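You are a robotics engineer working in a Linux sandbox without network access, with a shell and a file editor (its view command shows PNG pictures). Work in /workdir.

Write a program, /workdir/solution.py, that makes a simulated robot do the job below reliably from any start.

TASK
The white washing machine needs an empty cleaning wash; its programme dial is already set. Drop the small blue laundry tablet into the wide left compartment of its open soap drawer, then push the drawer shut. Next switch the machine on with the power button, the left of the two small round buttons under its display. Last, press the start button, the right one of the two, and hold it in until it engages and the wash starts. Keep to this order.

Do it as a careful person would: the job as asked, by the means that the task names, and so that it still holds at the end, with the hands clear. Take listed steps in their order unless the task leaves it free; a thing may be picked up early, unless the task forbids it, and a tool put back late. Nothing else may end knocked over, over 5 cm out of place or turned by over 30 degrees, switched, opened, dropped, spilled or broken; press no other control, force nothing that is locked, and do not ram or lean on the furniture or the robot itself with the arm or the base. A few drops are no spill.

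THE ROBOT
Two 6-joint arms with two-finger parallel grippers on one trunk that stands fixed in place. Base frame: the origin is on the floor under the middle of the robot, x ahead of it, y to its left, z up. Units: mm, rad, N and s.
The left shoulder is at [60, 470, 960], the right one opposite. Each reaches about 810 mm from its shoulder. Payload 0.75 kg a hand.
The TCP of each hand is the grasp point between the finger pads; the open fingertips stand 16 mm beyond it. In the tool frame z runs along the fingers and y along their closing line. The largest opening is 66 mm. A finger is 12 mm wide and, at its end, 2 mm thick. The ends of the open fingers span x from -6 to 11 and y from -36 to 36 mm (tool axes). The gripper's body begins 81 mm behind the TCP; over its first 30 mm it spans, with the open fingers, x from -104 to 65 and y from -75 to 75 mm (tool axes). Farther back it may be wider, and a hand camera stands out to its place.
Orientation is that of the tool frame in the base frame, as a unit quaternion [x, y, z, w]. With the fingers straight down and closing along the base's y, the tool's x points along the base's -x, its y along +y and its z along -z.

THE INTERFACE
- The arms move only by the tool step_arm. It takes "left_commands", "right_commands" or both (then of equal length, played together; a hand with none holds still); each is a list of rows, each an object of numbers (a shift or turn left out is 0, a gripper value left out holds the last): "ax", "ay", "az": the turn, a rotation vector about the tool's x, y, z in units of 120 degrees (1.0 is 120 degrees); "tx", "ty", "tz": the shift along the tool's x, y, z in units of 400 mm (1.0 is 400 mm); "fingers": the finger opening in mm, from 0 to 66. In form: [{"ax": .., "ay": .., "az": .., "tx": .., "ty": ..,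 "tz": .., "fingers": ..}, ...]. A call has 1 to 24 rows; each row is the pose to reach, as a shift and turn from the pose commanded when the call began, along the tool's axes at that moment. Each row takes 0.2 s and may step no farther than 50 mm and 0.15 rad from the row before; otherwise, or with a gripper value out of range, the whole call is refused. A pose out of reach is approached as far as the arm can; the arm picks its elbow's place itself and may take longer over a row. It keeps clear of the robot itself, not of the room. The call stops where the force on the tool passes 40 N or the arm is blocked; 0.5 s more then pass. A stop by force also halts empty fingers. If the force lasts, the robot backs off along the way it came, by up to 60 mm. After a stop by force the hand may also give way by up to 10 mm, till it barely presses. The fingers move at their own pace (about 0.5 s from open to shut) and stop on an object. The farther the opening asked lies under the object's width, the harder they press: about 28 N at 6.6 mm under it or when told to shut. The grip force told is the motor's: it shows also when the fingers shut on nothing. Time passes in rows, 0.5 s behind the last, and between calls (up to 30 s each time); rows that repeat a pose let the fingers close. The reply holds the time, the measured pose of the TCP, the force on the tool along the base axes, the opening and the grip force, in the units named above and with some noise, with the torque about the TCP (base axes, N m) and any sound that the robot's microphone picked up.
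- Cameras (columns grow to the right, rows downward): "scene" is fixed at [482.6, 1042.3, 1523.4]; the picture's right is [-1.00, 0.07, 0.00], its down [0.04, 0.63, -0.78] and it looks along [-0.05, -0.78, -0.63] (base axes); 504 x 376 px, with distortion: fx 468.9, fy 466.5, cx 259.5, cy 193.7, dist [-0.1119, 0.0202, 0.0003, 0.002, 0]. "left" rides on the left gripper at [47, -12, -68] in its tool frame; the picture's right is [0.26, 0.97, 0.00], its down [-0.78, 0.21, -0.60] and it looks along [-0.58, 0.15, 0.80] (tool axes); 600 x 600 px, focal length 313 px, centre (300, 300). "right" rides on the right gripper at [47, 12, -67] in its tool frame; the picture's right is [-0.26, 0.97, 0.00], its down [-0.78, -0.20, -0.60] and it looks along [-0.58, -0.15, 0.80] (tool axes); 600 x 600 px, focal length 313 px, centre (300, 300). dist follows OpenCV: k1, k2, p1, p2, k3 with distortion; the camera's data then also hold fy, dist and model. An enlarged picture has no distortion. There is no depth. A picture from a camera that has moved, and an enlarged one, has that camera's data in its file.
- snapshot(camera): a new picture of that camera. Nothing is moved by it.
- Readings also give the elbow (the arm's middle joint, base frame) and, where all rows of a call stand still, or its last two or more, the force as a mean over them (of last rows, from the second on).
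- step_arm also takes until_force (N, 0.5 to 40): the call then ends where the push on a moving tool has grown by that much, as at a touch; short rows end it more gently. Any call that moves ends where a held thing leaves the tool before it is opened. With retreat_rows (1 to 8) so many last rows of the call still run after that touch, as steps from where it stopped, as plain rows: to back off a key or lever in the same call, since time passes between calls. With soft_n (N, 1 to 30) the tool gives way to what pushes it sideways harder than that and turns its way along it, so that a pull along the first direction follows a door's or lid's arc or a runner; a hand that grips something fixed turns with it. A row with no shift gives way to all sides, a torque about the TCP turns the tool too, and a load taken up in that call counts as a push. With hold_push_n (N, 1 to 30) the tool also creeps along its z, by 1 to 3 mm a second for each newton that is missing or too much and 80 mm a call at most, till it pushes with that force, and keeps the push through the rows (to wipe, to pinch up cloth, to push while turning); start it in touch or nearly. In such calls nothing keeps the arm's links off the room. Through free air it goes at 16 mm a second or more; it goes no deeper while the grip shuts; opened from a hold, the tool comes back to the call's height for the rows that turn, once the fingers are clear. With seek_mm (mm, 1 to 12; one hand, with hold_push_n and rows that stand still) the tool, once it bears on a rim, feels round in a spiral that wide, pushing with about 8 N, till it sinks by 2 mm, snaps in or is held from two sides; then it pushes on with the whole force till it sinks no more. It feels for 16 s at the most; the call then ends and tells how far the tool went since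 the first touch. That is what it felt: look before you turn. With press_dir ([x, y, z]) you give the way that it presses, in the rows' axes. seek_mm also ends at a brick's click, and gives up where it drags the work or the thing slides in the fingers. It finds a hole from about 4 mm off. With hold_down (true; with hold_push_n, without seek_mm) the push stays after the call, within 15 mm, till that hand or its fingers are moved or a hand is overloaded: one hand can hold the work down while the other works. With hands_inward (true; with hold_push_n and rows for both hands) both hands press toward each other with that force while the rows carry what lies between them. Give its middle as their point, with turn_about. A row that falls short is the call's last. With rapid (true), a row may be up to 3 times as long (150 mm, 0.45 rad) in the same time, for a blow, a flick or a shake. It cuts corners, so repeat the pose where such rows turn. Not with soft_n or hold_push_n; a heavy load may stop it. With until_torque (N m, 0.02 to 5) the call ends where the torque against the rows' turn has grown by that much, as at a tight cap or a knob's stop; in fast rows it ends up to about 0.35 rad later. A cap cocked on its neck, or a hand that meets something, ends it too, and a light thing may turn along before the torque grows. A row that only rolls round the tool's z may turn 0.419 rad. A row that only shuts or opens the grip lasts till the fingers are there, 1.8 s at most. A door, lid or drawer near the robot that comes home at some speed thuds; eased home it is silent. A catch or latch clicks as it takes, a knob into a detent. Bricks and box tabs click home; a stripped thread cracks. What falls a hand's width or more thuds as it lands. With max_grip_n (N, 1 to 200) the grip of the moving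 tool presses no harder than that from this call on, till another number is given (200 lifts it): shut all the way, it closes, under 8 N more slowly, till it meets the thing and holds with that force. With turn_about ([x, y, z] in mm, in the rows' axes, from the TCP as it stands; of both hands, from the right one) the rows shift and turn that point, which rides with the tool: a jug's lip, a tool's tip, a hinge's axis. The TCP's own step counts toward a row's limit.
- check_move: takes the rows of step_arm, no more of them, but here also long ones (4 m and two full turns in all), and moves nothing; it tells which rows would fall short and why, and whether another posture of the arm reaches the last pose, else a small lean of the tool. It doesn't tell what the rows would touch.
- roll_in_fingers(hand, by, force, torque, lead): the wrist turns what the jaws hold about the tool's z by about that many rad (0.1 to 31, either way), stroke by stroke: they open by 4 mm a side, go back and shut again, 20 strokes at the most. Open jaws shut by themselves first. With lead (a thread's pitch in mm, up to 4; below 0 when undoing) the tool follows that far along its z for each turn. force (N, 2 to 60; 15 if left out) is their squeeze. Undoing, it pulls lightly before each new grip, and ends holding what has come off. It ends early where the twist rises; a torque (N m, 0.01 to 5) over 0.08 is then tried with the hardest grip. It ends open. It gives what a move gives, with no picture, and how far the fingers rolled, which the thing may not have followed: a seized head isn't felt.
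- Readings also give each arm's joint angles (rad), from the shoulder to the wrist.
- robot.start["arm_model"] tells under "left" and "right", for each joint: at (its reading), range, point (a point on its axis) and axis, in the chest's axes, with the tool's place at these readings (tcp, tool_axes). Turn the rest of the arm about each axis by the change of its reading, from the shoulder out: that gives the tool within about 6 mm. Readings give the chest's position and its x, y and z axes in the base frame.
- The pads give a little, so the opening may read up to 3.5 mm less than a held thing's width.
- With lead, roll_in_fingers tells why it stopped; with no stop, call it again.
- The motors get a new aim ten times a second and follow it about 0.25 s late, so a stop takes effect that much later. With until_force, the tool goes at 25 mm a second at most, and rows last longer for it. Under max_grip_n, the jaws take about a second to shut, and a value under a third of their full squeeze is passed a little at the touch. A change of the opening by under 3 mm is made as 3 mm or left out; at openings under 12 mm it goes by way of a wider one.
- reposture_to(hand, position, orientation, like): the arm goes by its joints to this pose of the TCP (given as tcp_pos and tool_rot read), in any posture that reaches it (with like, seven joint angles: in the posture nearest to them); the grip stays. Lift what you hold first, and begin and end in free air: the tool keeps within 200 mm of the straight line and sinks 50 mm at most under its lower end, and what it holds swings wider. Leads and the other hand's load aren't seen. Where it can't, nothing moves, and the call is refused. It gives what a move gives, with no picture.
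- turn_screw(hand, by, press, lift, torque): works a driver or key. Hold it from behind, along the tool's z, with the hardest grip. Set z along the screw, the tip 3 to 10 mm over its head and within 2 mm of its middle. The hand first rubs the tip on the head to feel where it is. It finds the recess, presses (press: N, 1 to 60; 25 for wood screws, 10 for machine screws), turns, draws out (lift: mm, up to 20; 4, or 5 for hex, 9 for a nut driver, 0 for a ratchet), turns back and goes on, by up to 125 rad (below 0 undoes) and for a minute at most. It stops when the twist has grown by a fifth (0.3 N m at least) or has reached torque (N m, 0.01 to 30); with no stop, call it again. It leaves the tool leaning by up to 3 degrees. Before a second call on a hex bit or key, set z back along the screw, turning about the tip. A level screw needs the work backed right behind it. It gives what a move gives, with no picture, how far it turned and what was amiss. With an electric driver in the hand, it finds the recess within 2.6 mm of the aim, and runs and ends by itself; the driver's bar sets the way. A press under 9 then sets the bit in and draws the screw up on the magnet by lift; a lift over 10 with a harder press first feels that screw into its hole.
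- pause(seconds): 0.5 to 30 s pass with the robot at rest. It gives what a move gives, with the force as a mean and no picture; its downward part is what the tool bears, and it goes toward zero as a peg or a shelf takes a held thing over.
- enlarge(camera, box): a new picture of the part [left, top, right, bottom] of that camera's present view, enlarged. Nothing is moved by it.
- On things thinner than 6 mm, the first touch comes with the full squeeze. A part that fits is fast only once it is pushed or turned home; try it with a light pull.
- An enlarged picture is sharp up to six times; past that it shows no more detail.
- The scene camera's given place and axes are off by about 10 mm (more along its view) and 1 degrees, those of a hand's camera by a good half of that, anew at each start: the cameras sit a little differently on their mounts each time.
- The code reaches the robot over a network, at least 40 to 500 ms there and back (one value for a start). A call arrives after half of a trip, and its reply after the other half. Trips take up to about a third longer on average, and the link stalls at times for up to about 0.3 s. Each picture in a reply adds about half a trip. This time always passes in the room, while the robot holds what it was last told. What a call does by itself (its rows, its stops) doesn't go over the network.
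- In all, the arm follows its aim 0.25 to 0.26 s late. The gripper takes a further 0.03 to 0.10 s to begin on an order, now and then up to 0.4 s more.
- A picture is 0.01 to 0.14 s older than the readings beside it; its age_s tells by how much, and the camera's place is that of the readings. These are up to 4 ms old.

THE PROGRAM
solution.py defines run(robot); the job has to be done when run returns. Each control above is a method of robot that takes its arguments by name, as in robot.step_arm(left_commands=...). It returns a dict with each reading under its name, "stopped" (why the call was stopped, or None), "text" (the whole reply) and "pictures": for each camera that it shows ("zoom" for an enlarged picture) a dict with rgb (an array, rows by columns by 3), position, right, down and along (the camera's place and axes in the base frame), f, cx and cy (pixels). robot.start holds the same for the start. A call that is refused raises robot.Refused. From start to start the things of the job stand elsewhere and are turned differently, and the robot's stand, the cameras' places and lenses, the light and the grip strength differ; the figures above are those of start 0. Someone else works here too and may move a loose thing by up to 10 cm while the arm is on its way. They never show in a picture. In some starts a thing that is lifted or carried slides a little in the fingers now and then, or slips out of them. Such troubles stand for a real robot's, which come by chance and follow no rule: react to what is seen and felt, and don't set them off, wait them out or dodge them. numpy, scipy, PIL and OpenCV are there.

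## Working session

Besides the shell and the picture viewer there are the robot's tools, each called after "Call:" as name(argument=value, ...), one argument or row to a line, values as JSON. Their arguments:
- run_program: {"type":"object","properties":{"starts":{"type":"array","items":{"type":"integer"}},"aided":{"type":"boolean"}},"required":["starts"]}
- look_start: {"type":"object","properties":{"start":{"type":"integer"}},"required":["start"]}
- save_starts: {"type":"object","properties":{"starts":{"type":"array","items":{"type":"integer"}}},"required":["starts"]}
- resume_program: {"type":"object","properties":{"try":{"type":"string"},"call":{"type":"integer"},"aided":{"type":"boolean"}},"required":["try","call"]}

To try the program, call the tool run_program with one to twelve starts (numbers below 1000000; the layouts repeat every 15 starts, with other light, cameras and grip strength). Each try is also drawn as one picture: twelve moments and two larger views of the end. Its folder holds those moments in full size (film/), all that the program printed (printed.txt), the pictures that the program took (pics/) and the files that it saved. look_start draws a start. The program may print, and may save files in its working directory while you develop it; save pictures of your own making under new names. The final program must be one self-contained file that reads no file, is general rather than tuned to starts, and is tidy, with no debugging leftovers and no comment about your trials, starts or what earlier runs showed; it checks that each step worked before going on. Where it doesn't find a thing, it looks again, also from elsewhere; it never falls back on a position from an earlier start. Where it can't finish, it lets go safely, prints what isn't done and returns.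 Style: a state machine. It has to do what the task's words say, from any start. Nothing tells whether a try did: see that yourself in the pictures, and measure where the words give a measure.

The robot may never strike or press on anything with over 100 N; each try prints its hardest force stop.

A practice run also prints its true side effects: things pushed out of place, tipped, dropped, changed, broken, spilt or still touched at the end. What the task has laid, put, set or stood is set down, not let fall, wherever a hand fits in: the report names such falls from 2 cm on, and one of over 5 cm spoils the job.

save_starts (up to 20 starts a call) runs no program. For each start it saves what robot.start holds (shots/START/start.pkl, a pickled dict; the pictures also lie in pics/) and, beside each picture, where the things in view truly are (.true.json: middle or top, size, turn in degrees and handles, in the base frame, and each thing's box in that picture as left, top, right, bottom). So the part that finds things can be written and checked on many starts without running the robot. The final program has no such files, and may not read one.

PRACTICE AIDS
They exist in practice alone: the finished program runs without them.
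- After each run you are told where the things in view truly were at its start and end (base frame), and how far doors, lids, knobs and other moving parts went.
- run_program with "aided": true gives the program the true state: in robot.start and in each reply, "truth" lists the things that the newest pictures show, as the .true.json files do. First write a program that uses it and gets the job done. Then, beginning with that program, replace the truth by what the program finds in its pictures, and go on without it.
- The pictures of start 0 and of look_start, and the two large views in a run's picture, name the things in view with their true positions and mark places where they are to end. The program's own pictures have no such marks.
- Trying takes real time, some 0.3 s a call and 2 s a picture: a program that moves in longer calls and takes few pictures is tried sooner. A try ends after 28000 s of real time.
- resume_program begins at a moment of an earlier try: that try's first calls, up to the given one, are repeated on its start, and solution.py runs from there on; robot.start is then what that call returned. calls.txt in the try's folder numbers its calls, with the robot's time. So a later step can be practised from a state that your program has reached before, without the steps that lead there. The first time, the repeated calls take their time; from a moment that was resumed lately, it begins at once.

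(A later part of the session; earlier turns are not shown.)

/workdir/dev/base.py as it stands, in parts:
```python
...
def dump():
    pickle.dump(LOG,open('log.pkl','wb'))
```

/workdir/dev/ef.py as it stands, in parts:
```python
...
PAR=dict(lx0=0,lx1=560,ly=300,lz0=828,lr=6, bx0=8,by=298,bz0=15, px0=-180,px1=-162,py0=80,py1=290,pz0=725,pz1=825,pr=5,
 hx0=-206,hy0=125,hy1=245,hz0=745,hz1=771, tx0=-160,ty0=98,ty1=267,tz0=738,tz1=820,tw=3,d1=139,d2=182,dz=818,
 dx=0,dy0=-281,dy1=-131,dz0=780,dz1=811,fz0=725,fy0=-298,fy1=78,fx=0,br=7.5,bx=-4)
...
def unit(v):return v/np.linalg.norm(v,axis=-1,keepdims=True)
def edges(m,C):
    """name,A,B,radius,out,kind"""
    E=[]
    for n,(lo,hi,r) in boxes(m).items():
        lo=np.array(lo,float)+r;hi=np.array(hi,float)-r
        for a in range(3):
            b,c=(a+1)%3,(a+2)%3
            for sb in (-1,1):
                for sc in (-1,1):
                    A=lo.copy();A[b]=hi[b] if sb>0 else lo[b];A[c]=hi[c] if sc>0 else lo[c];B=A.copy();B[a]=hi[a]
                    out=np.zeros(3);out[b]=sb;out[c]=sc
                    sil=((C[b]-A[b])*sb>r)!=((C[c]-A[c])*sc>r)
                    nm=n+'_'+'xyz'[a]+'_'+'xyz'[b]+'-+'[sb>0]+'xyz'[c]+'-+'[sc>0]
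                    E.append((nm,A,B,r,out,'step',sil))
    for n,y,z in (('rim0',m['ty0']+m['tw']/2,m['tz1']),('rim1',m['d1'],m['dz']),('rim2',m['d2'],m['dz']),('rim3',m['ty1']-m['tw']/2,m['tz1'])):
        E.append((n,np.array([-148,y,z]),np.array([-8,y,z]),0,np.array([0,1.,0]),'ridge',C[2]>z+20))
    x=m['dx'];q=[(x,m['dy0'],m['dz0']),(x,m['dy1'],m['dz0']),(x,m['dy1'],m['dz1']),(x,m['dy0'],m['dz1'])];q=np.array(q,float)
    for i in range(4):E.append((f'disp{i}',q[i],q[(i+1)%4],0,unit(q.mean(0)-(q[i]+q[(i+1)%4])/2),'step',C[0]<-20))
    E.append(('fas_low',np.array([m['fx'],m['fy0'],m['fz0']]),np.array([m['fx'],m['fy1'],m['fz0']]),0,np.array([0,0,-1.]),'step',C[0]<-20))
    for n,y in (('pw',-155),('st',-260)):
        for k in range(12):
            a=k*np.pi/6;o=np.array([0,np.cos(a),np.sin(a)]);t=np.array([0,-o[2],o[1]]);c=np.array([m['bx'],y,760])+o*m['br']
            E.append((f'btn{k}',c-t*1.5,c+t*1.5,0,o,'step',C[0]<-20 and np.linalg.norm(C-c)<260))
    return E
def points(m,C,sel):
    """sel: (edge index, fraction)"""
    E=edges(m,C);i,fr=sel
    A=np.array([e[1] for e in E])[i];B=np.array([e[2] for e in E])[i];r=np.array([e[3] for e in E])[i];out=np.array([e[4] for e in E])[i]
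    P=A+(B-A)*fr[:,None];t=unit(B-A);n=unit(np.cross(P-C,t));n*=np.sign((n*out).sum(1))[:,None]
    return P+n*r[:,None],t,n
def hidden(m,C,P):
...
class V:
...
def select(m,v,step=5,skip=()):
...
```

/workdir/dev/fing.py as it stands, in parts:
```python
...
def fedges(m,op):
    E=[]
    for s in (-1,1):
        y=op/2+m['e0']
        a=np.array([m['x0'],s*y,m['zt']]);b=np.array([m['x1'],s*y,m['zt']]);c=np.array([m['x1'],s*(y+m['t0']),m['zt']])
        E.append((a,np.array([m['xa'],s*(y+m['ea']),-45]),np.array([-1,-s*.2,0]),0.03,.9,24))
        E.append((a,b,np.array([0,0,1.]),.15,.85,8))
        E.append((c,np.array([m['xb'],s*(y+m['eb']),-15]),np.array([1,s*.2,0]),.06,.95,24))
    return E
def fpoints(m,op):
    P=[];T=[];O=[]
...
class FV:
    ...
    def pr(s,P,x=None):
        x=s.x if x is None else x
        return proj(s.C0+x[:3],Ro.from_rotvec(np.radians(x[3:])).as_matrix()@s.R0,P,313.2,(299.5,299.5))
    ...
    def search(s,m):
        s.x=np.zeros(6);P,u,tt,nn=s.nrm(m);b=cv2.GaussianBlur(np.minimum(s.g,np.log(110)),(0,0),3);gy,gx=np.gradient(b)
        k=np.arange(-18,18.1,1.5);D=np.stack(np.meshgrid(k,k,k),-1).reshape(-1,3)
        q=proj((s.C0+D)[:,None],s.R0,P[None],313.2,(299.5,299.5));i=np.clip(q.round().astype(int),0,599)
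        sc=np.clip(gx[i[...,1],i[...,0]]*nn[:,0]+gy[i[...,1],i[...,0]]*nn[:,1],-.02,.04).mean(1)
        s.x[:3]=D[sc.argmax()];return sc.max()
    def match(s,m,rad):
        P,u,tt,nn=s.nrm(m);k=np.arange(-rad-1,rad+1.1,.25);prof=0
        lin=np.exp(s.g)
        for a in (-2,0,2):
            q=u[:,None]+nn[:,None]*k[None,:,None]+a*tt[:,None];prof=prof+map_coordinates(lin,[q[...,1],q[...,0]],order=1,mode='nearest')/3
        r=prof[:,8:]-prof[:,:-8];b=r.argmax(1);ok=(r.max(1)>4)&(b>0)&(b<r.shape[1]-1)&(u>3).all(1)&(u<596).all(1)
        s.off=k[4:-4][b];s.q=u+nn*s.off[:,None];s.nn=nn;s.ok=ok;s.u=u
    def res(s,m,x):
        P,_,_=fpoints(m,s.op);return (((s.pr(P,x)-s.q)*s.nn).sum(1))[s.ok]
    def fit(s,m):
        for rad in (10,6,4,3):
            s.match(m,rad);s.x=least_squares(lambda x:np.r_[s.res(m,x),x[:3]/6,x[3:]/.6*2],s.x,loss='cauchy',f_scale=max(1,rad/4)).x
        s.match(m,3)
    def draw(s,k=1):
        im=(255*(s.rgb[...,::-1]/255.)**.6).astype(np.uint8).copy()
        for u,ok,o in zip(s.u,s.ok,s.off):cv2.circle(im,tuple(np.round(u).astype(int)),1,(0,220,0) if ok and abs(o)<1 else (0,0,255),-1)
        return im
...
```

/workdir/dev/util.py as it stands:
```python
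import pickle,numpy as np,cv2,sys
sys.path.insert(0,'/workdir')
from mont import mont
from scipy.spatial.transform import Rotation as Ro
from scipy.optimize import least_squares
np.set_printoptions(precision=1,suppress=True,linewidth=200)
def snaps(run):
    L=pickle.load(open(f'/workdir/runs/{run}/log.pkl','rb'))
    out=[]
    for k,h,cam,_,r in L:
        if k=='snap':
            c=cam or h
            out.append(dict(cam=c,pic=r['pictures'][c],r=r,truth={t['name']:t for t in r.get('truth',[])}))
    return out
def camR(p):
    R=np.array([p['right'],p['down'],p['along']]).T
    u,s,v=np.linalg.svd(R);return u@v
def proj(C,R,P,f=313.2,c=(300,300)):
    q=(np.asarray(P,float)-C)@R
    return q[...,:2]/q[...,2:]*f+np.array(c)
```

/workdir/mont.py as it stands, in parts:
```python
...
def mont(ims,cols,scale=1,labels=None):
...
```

View /workdir/tmp/m.png

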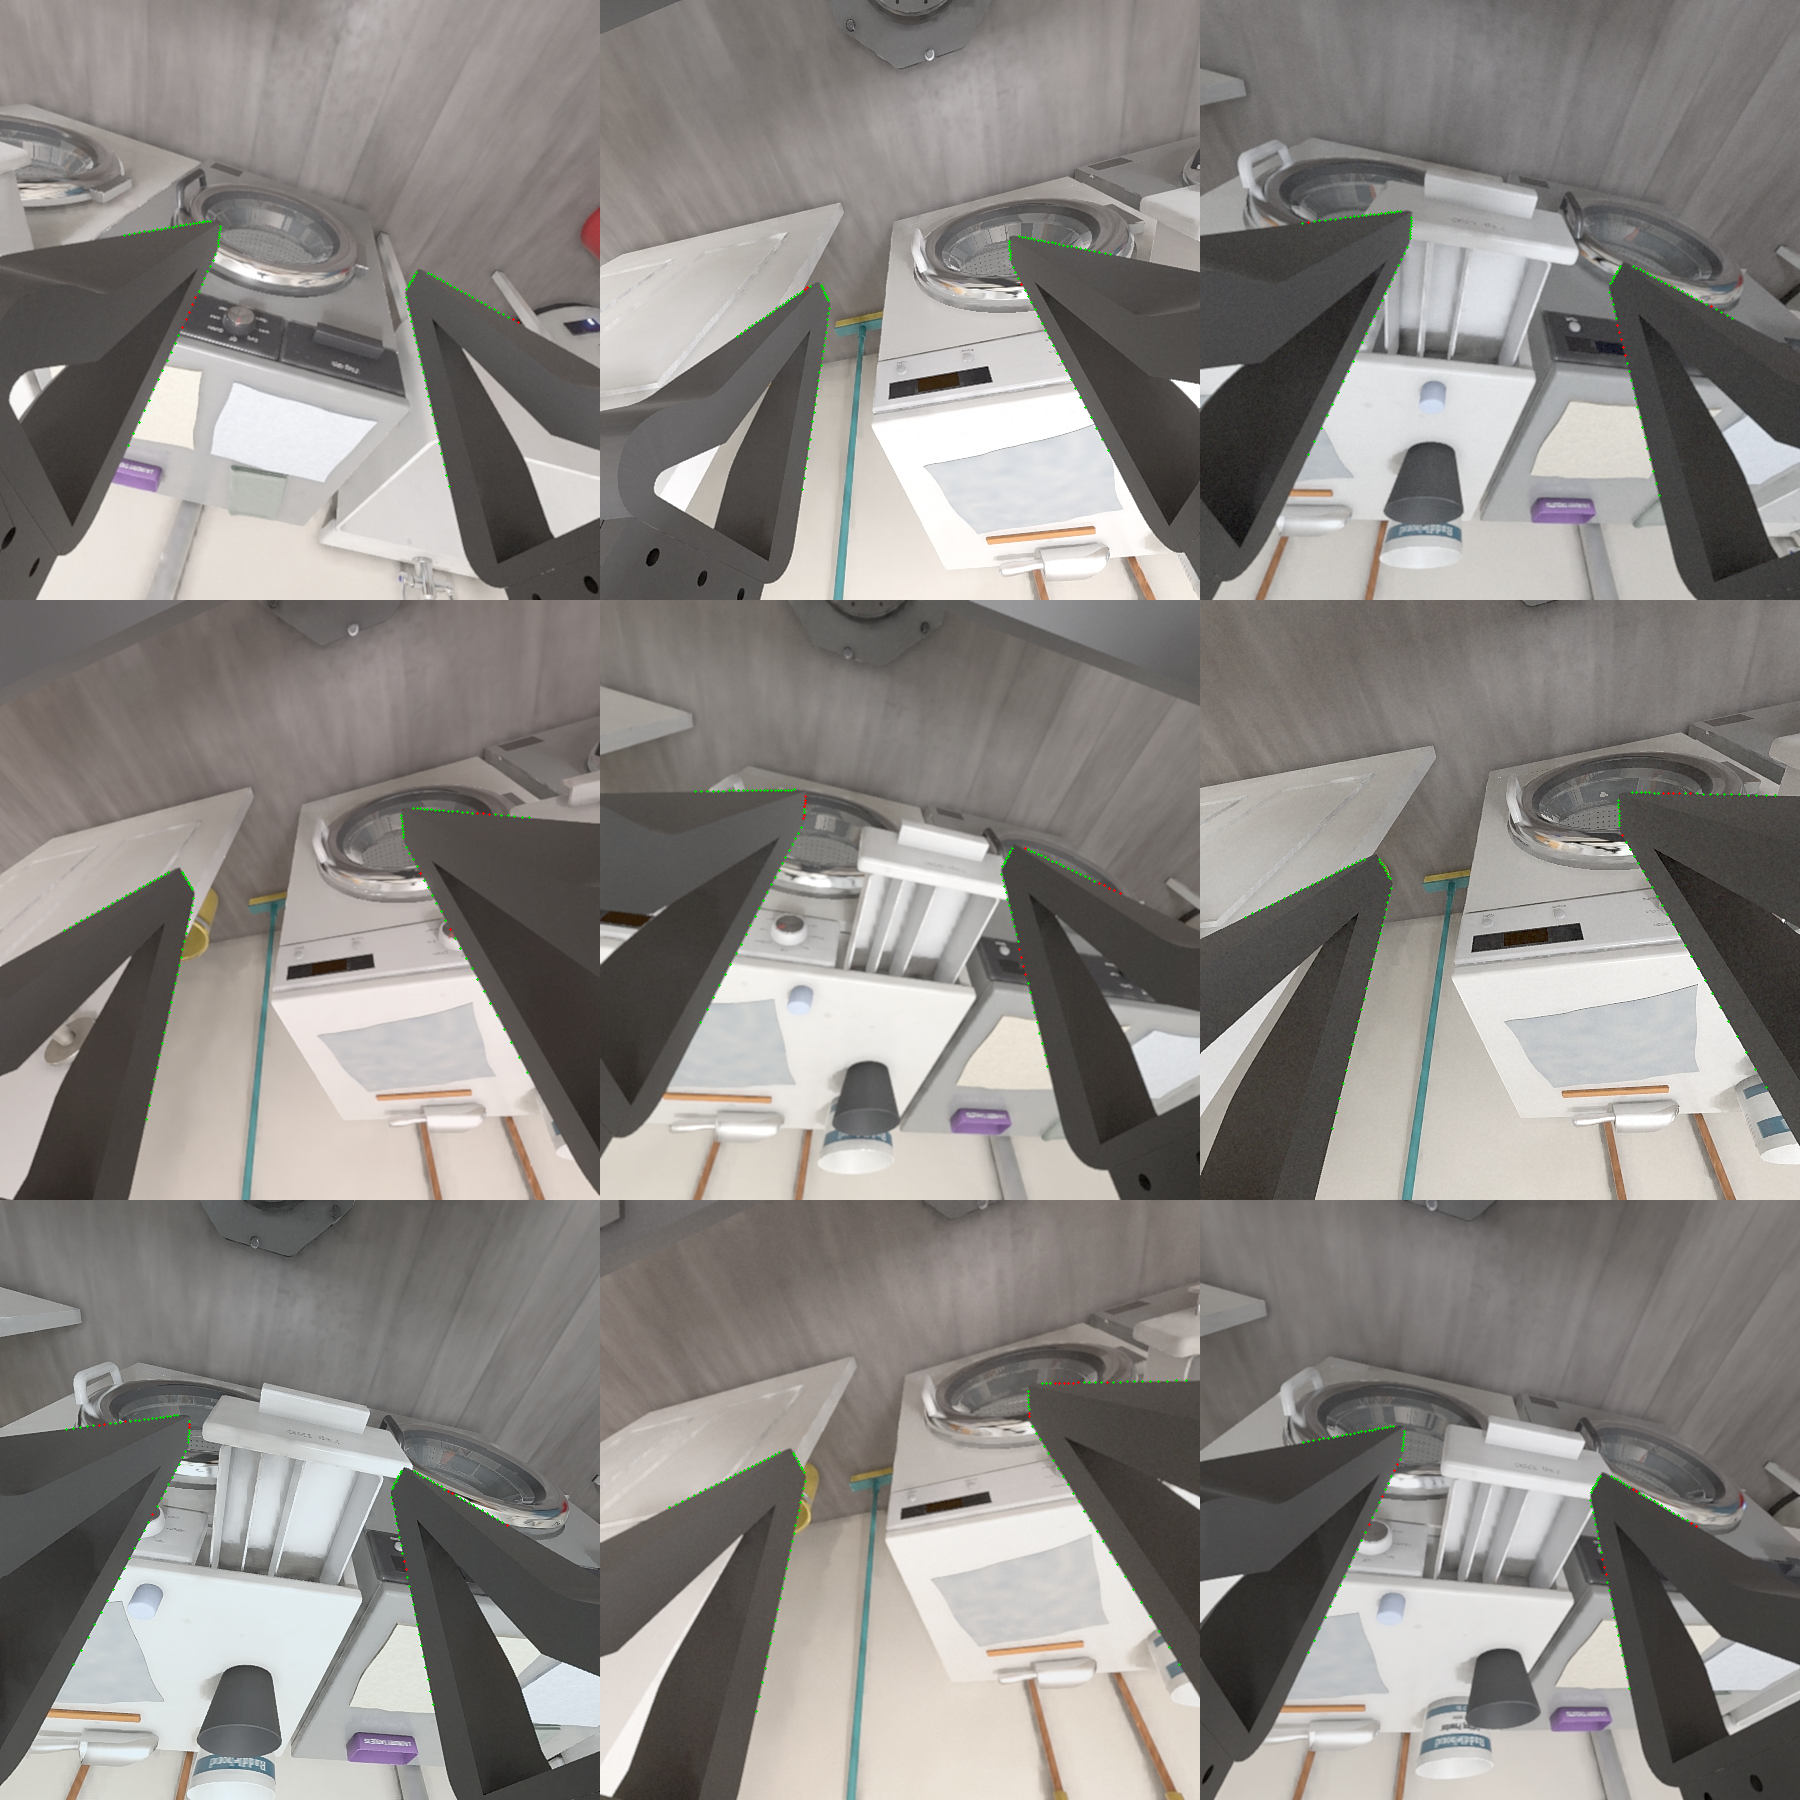

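```bash
cd /workdir/dev; python3 - <<'E'
import re
s=open('ef.py').read()
s=s.replace("""        E.append((n,np.array([-148,y,z]),np.array([-8,y,z]),0,np.array([0,1.,0]),'ridge',C[2]>z+20))""",
"""        for sg in (-1,1):E.append((n+'-+'[sg>0],np.array([-148,y+sg*m['tw']/2,z]),np.array([-8,y+sg*m['tw']/2,z]),0,np.array([0,sg,0.]),'step',C[2]>z+20))""")
s=s.replace("""    return E
def points""","""    T=m.get('tab')
    if T is not None:
        for k in range(16):
            a=k*np.pi/8;o=np.array([np.cos(a),np.sin(a),0]);t=np.array([-o[1],o[0],0])
            for sg in (-1,1):
                c=T+o*(16-m['tr'])+[0,0,sg*(15-m['tr'])];sil=((C-c)@o>0)!=((C-c)[2]*sg>0)
                E.append((f'tab{"bt"[sg>0]}',c-t*2,c+t*2,-m['tr'],-(o+[0,0,sg]),'step',sil and np.linalg.norm(C-c)<400))
    return E
def points""")
s=s.replace("return P+n*r[:,None],t,n","return P+n*r[:,None],t,n")
s=s.replace("br=7.5,","br=7.5,tr=2,").replace("fz0=725","fz0=731").replace("pz0=725","pz0=731")
open('ef.py','w').write(s)
E
cat > joint.py <<'E'
from ef import *
import fing,json
from scipy.sparse import lil_matrix
FP=dict(x0=-2.2,x1=7.7,e0=0,t0=2.1,zt=16.5,xa=-23.6,ea=5.8,xb=14.5,eb=15.1)
HULL=np.array([(-2.5,0,17),(8,0,17),(8,2,17),(-2.5,2,17),(-29,6,-58),(-29,25,-58),(-22,6,-69),(-22,25,-69),(15,18,-20),(18,24,-38),(29,5,-57),(29,25,-57),(20,6,-69),(20,25,-69)],float)
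def fmask(fv,op):
    C=fv.C0+fv.x[:3];R=Ro.from_rotvec(np.radians(fv.x[3:])).as_matrix()@fv.R0;M=np.zeros((600,600),np.uint8)
    for s in (-1,1):
        q=((HULL+[0,op/2,0])*[1,s,1]-C)@R;u=q[:,:2]/np.maximum(q[:,2:],3)*313.2+299.5
        cv2.fillConvexPoly(M,cv2.convexHull(u.astype(np.int32)),1)
    return cv2.dilate(M,np.ones((11,11),np.uint8))>0
SKIP=('tray','handle_y_z-x+','handle_y_z+x+','handle_z_x+','lid_y_z-x+','body_x','body_z_x+','body_y_z+','body_y_z-x+','lid_z_x+')
def gsearch(m,v,win=36):
    b=cv2.GaussianBlur(v.g,(0,0),2.5);gy,gx=np.gradient(b);gx[v.mask]=0;gy[v.mask]=0;pad=win+2;gx=np.pad(gx,pad);gy=np.pad(gy,pad)
    mk=v.mask;v.mask=np.zeros_like(mk);sel,E=select(m,v,step=9,skip=SKIP);v.mask=mk;P,t,n=points(m,v.C,sel);best=[]
    k=np.arange(-win,win+1,2);du,dv=np.meshgrid(k,k)
    for roll in (-4.5,-3,-1.5,0,1.5,3,4.5):
      for dz in (-15,0,15):
        R=v.R0@Ro.from_euler('z',roll,degrees=True).as_matrix();C=v.C0+dz*v.R0[:,2]
        u=v.pr(P,C,R);tt=unit(v.pr(P+t,C,R)-u);nn=np.c_[-tt[:,1],tt[:,0]];nn*=np.sign(((v.pr(P+n,C,R)-u)*nn).sum(1))[:,None]
        sc=0
        for (x,y),(a,c) in zip(u.round().astype(int),nn):
            if 0<=x<v.g.shape[1] and 0<=y<v.g.shape[0]:
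                sl=np.s_[y+2:y+2*win+3:2,x+2:x+2*win+3:2];sc=sc+np.clip(-(gx[sl]*a+gy[sl]*c),-.01,.03)
        i=np.unravel_index(np.argmax(sc),sc.shape);best.append((sc[i],C,R@Ro.from_rotvec(np.array([dv[i],-du[i],0])/v.f*.9).as_matrix()))
    best.sort(key=lambda b:-b[0]);res=[]
    for sc,C,R in best[:4]:
        v.C,v.R=C,R;fit(m,v,(10,6,4,3),SKIP);res.append((v.inl,v.C,v.R))
    _,v.C,v.R=max(res,key=lambda r:r[0]);fit(m,v,(3,),SKIP)
def load(run,O,tab):
    L=pickle.load(open(f'/workdir/runs/{run}/log.pkl','rb'));fv={};out=[]
    for h in ('left','right'):
        f=fing.FV(cv2.imread(f'/workdir/runs/{run}/pics/000_{h}.png')[...,::-1],h,66);f.search(FP);f.fit(FP);fv[h]=f
    for i,e in enumerate(L):
        if e[0]=='step':last=e[4]
        if e[0]=='snap' and e[2] is None:
            h=e[1];v=V(e[4]['pictures'][h],np.array(O,float));v.h=h;v.fv=fv[h];v.last=last;v.mask=fmask(fv[h],last[h+'_opening']);v.tab=np.array(tab)-O;v.run=run;v.O=np.array(O,float)
            v.C0=v.C0+v.R0@fv[h].R0.T@fv[h].x[:3];v.C=v.C0.copy();out.append(v)
    return out
def mm(m,v):return dict(m,tab=v.tab)
def joint(m,Vs,keys,rad):
    Ms=[match(mm(m,v),v,rad,SKIP) for v in Vs];o=len(keys)
    def one(m,v,M,x):
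        C=v.C0+x[:3];P,_,_=points(mm(m,v),C,M['sel']);ok=M['ok'];w=np.where(np.char.startswith(M['names'],'tab')|np.char.startswith(M['names'],'btn'),3,1)[ok]
        return np.r_[((v.pr(P[ok],C,Ro.from_rotvec(np.radians(x[3:])).as_matrix()@v.R0)-M['q'][ok])*M['nn'][ok]).sum(1),x[:3]/15,x[3:]/3],np.r_[w,np.ones(6)]
    z=np.array([m[k] for k in keys],float);X=[v.x.copy() for v in Vs]
    for it in range(4):
        H=np.eye(o)*.02;g=(z-np.array([m[k] for k in keys]))*.02;sv=[];md=dict(m);md.update(zip(keys,z))
        for v,M,x in zip(Vs,Ms,X):
            r,w=one(md,v,M,x);w=w/(1+(r/max(.6,rad/5))**2)
            A=np.array([(one(dict(md,**{k:md[k]+.05}),v,M,x)[0]-r)/.05 for k in keys]).T;B=np.array([(one(md,v,M,x+e*.01)[0]-r)/.01 for e in np.eye(6)]).T
            Bi=np.linalg.inv(B.T*w@B);AB=A.T*w@B;H+=A.T*w@A-AB@Bi@AB.T;g+=A.T*w@r-AB@Bi@(B.T*w@r);sv.append((Bi,AB,B.T*w@r))
        dz=-np.linalg.solve(H,g);z+=dz
        for x,(Bi,AB,br) in zip(X,sv):x-=Bi@(br+AB.T@dz)
    m.update(zip(keys,map(float,z)))
    for v,x in zip(Vs,X):v.x=x;v.C=v.C0+x[:3];v.R=Ro.from_rotvec(np.radians(x[3:])).as_matrix()@v.R0
if __name__=='__main__':
    Vs=load('004_start6',(586,-25,0),(633,131,865))+load('004_start2',(586,25,0),(623,62,865))+load('003_start7',(586,25,0),(626,22,865))
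    m=dict(PAR);keys=[k for k in m if k not in('tx0','tz0','hz0','fy0','fy1','bx','tw','ty1')]
    for v in Vs:gsearch(mm(m,v),v)
    for rnd in range(3):
        good=[v for v in Vs if v.inl>.4*v.n and np.abs(v.x[:3]).max()<30]
        for rad in (6,4,3):joint(m,good,keys,rad)
        print(len(good),{k:round(v,1) for k,v in m.items()},flush=True)
        for v in Vs:v.C=v.C0.copy();v.R=v.R0.copy();gsearch(mm(m,v),v)
    for i,v in enumerate(Vs):print(i,v.run,v.h,v.x,v.inl,v.n)
    pickle.dump((m,Vs),open('/workdir/tmp/joint.pkl','wb'))
E
time python3 joint.py
```

```text
58 {'lx0': 1.0, 'lx1': 543.9, 'ly': 294.0, 'lz0': 830.0, 'lr': 5.2, 'bx0': 2.9, 'by': 292.6, 'bz0': 40.2, 'px0': -177.6, 'px1': -158.2, 'py0': 80.3, 'py1': 288.9, 'pz0': 734.2, 'pz1': 826.5, 'pr': 4.5, 'hx0': -202.9, 'hy0': 126.1, 'hy1': 243.9, 'hz0': 745, 'hz1': 770.5, 'tx0': -160, 'ty0': 97.3, 'ty1': 267, 'tz0': 738, 'tz1': 818.6, 'tw': 3, 'd1': 138.7, 'd2': 181.6, 'dz': 816.9, 'dx': 1.0, 'dy0': -281.4, 'dy1': -130.6, 'dz0': 779.6, 'dz1': 810.4, 'fz0': 730.1, 'fy0': -298, 'fy1': 78, 'fx': 2.3, 'br': 7.6, 'tr': 3.5, 'bx': -4}
58 {'lx0': 3.0, 'lx1': 539.4, 'ly': 291.7, 'lz0': 831.3, 'lr': 0.8, 'bx0': 3.0, 'by': 292.0, 'bz0': 40.5, 'px0': -176.5, 'px1': -157.2, 'py0': 80.1, 'py1': 288.3, 'pz0': 733.2, 'pz1': 825.6, 'pr': 3.6, 'hx0': -202.1, 'hy0': 125.5, 'hy1': 243.7, 'hz0': 745, 'hz1': 769.1, 'tx0': -160, 'ty0': 96.3, 'ty1': 267, 'tz0': 738, 'tz1': 817.1, 'tw': 3, 'd1': 138.0, 'd2': 181.1, 'dz': 815.3, 'dx': 1.4, 'dy0': -281.7, 'dy1': -130.4, 'dz0': 780.0, 'dz1': 811.0, 'fz0': 730.1, 'fy0': -298, 'fy1': 78, 'fx': 3.0, 'br': 7.8, 'tr': 4.4, 'bx': -4}
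58 {'lx0': 2.5, 'lx1': 539.9, 'ly': 291.5, 'lz0': 832.1, 'lr': 0.7, 'bx0': 2.9, 'by': 292.0, 'bz0': 40.5, 'px0': -176.2, 'px1': -156.8, 'py0': 79.6, 'py1': 288.5, 'pz0': 732.8, 'pz1': 825.5, 'pr': 4.1, 'hx0': -201.8, 'hy0': 125.3, 'hy1': 243.6, 'hz0': 745, 'hz1': 768.8, 'tx0': -160, 'ty0': 96.0, 'ty1': 267, 'tz0': 738, 'tz1': 816.7, 'tw': 3, 'd1': 137.8, 'd2': 181.0, 'dz': 815.2, 'dx': 1.6, 'dy0': -281.1, 'dy1': -129.9, 'dz0': 780.2, 'dz1': 811.2, 'fz0': 730.0, 'fy0': -298, 'fy1': 78, 'fx': 3.2, 'br': 7.7, 'tr': 4.5, 'bx': -4}
0 004_start6 left [ 3.3 -8.6 -5.3 -1.3 -2.1  3.3] 306 335
1 004_start6 left [ 2.8 -8.3 -5.3 -1.4 -1.9  3.3] 418 481
2 004_start6 left [ 2.6 -9.2 -5.3 -1.1 -2.   3.4] 472 545
3 004_start6 left [-1.3 -7.2 -3.9 -1.4 -2.1  3.3] 422 556
4 004_start6 left [-8.2 -6.  -4.5 -1.5 -2.1  3.3] 371 482
5 004_start6 left [ 0.9 -6.5 -3.3 -1.4 -2.1  3.3] 440 485
6 004_start6 left [ 1.1 -6.9 -3.  -1.3 -2.2  3.3] 418 445
7 004_start6 left [10.  -4.7 -2.1 -1.7 -0.3  2.6] 328 393
8 004_start6 left [-5.2 -8.1 -3.4 -1.  -1.8  3.4] 485 668
9 004_start6 left [ 3.5 -5.6 -2.1 -0.6 -2.2  3.2] 276 301
10 004_start6 left [ 0.  -7.5 -0.7 -0.9 -0.5  3.5] 321 419
11 004_start6 left [ 1.4 -9.  -0.8 -2.4 -1.5  3. ] 297 357
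12 004_start6 left [-0.7 -7.9  0.  -3.3 -0.2  2.1] 523 573
13 004_start6 left [-5.1 -6.   0.5 -3.   2.1  1.3] 320 410
14 004_start6 right [ 2.8 14.3 -9.2  0.  -4.7  0.3] 358 387
15 004_start6 right [-0.2 18.8 -2.3  1.2 -3.6  3. ] 319 346
16 004_start6 right [-8.4 18.8 -1.6  1.5 -1.2  5.4] 295 305
17 004_start6 right [-18.2  19.4 -18.2   1.1  -3.3   4.3] 199 241
18 004_start6 right [-12.4 -17.2 -26.8   0.4  -6.4   5.4] 197 279
19 004_start6 right [  0.4 -26.2  14.2   4.6   6.8  15. ] 125 141
20 004_start6 right [-13.6   9.4 -16.1  -1.7  -1.    4. ] 116 224
21 004_start6 right [-8.3 11.8 -0.6  2.  -1.4  4.7] 266 384
22 004_start6 right [-5.7 15.1  0.2  1.4 -2.1  4. ] 425 498
23 004_start2 left [ 7.7  1.4 -2.   1.5  1.7 -0.1] 295 313
24 004_start2 left [ 7.5  3.  -2.4  1.7  1.5 -0. ] 387 445
25 004_start2 left [ 6.5  2.1 -1.8  1.4  1.8  0. ] 367 447
26 004_start2 left [-1.4  4.3 -1.8  1.   0.5 -0.6] 358 485
27 004_start2 left [ 5.2  1.  -1.1  1.4  1.7 -0. ] 356 413
28 004_start2 left [ 5.3  1.8 -0.2  1.2  1.7  0. ] 375 421
29 004_start2 left [4.7 1.5 0.1 1.3 1.7 0. ] 364 395
30 004_start2 left [ 4.8  1.2  0.2  1.4  1.7 -0.1] 294 305
31 004_start2 left [ 5.  -0.1  0.6  1.2  1.  -0. ] 504 686
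32 004_start2 left [ 4.6  2.4 -2.   1.   2.3 -0.1] 228 248
33 004_start2 left [ 4.9 -4.7  0.2  0.2  1.2 -0.3] 357 476
34 004_start2 left [ 5.9 -0.7  1.8  1.7  1.3  0.5] 304 381
35 004_start2 left [9.7 2.9 0.6 2.1 0.3 0.9] 561 616
36 004_start2 left [14.3  0.7  2.1  0.7 -1.5  1.5] 322 415
37 004_start2 right [ 2.5 12.3 -5.3 -2.3 -3.   3. ] 352 392
38 004_start2 right [ 1.9 13.2 -1.6 -2.  -2.6  4.7] 349 373
39 004_start2 right [-5.3 18.3  0.  -2.3 -2.   5.4] 280 302
40 004_start2 right [-10.6  11.   -6.8  -2.5  -3.2   5.3] 195 226
41 004_start2 right [-10.9 -10.5  -7.7  -2.8  -3.6   5.1] 200 268
42 004_start2 right [ 20.6 -19.5   7.4   0.2   4.2  11.1] 95 130
43 004_start2 right [-7.3 -7.3  3.  -2.7 -0.1  5.4] 154 225
44 004_start2 right [-0.1 13.1 -1.7 -2.2 -3.4  5.1] 280 393
45 004_start2 right [-1.1 10.4 -0.1 -1.7 -3.7  4.4] 416 489
46 003_start7 left [12.2  4.7 -5.1  3.5  0.7 -0.3] 222 247
47 003_start7 left [ 9.8  1.8 -2.   3.   1.6 -0.3] 386 412
48 003_start7 left [ 8.8  2.3 -1.4  2.9  1.5 -0.6] 409 457
49 003_start7 left [ 8.1  1.2 -0.4  2.7  1.8 -0.5] 487 535
50 003_start7 left [ 7.5  2.2 -0.6  2.6  1.7 -0.1] 414 456
51 003_start7 left [ 7.7  2.6 -2.6  3.   1.5 -0.6] 381 502
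52 003_start7 left [ 7.5 -1.  -7.   2.9  1.5 -0.6] 297 344
53 003_start7 right [ 5.1  6.8  6.3  1.3  3.2 -1.4] 318 347
54 003_start7 right [ 6.6 -5.2 -6.3 -0.3 -1.4 -3. ] 192 211
55 003_start7 right [ 10.1  14.  -10.7   0.7  -4.5  -7.4] 159 237
56 003_start7 right [  1.4  20.4 -16.2  -0.6  -6.1  -8.4] 103 120
57 003_start7 right [-18.4  11.   16.6   1.    3.4  -1.2] 115 137
real	3m57.648s
user	3m56.511s
sys	0m0.471s
```

```bash
cd /workdir/dev; cat > show.py <<'E'
from joint import *
m,Vs=pickle.load(open('/workdir/tmp/joint.pkl','rb'));idx=list(map(int,sys.argv[1:]))
cv2.imwrite('/workdir/tmp/m.png',mont([draw(mm(m,Vs[i]),Vs[i],1.1,SKIP) for i in idx],3,1,idx))
E
python3 show.py 16 17 18 20 21 55 8 26 12
```

```text
(no output)
```

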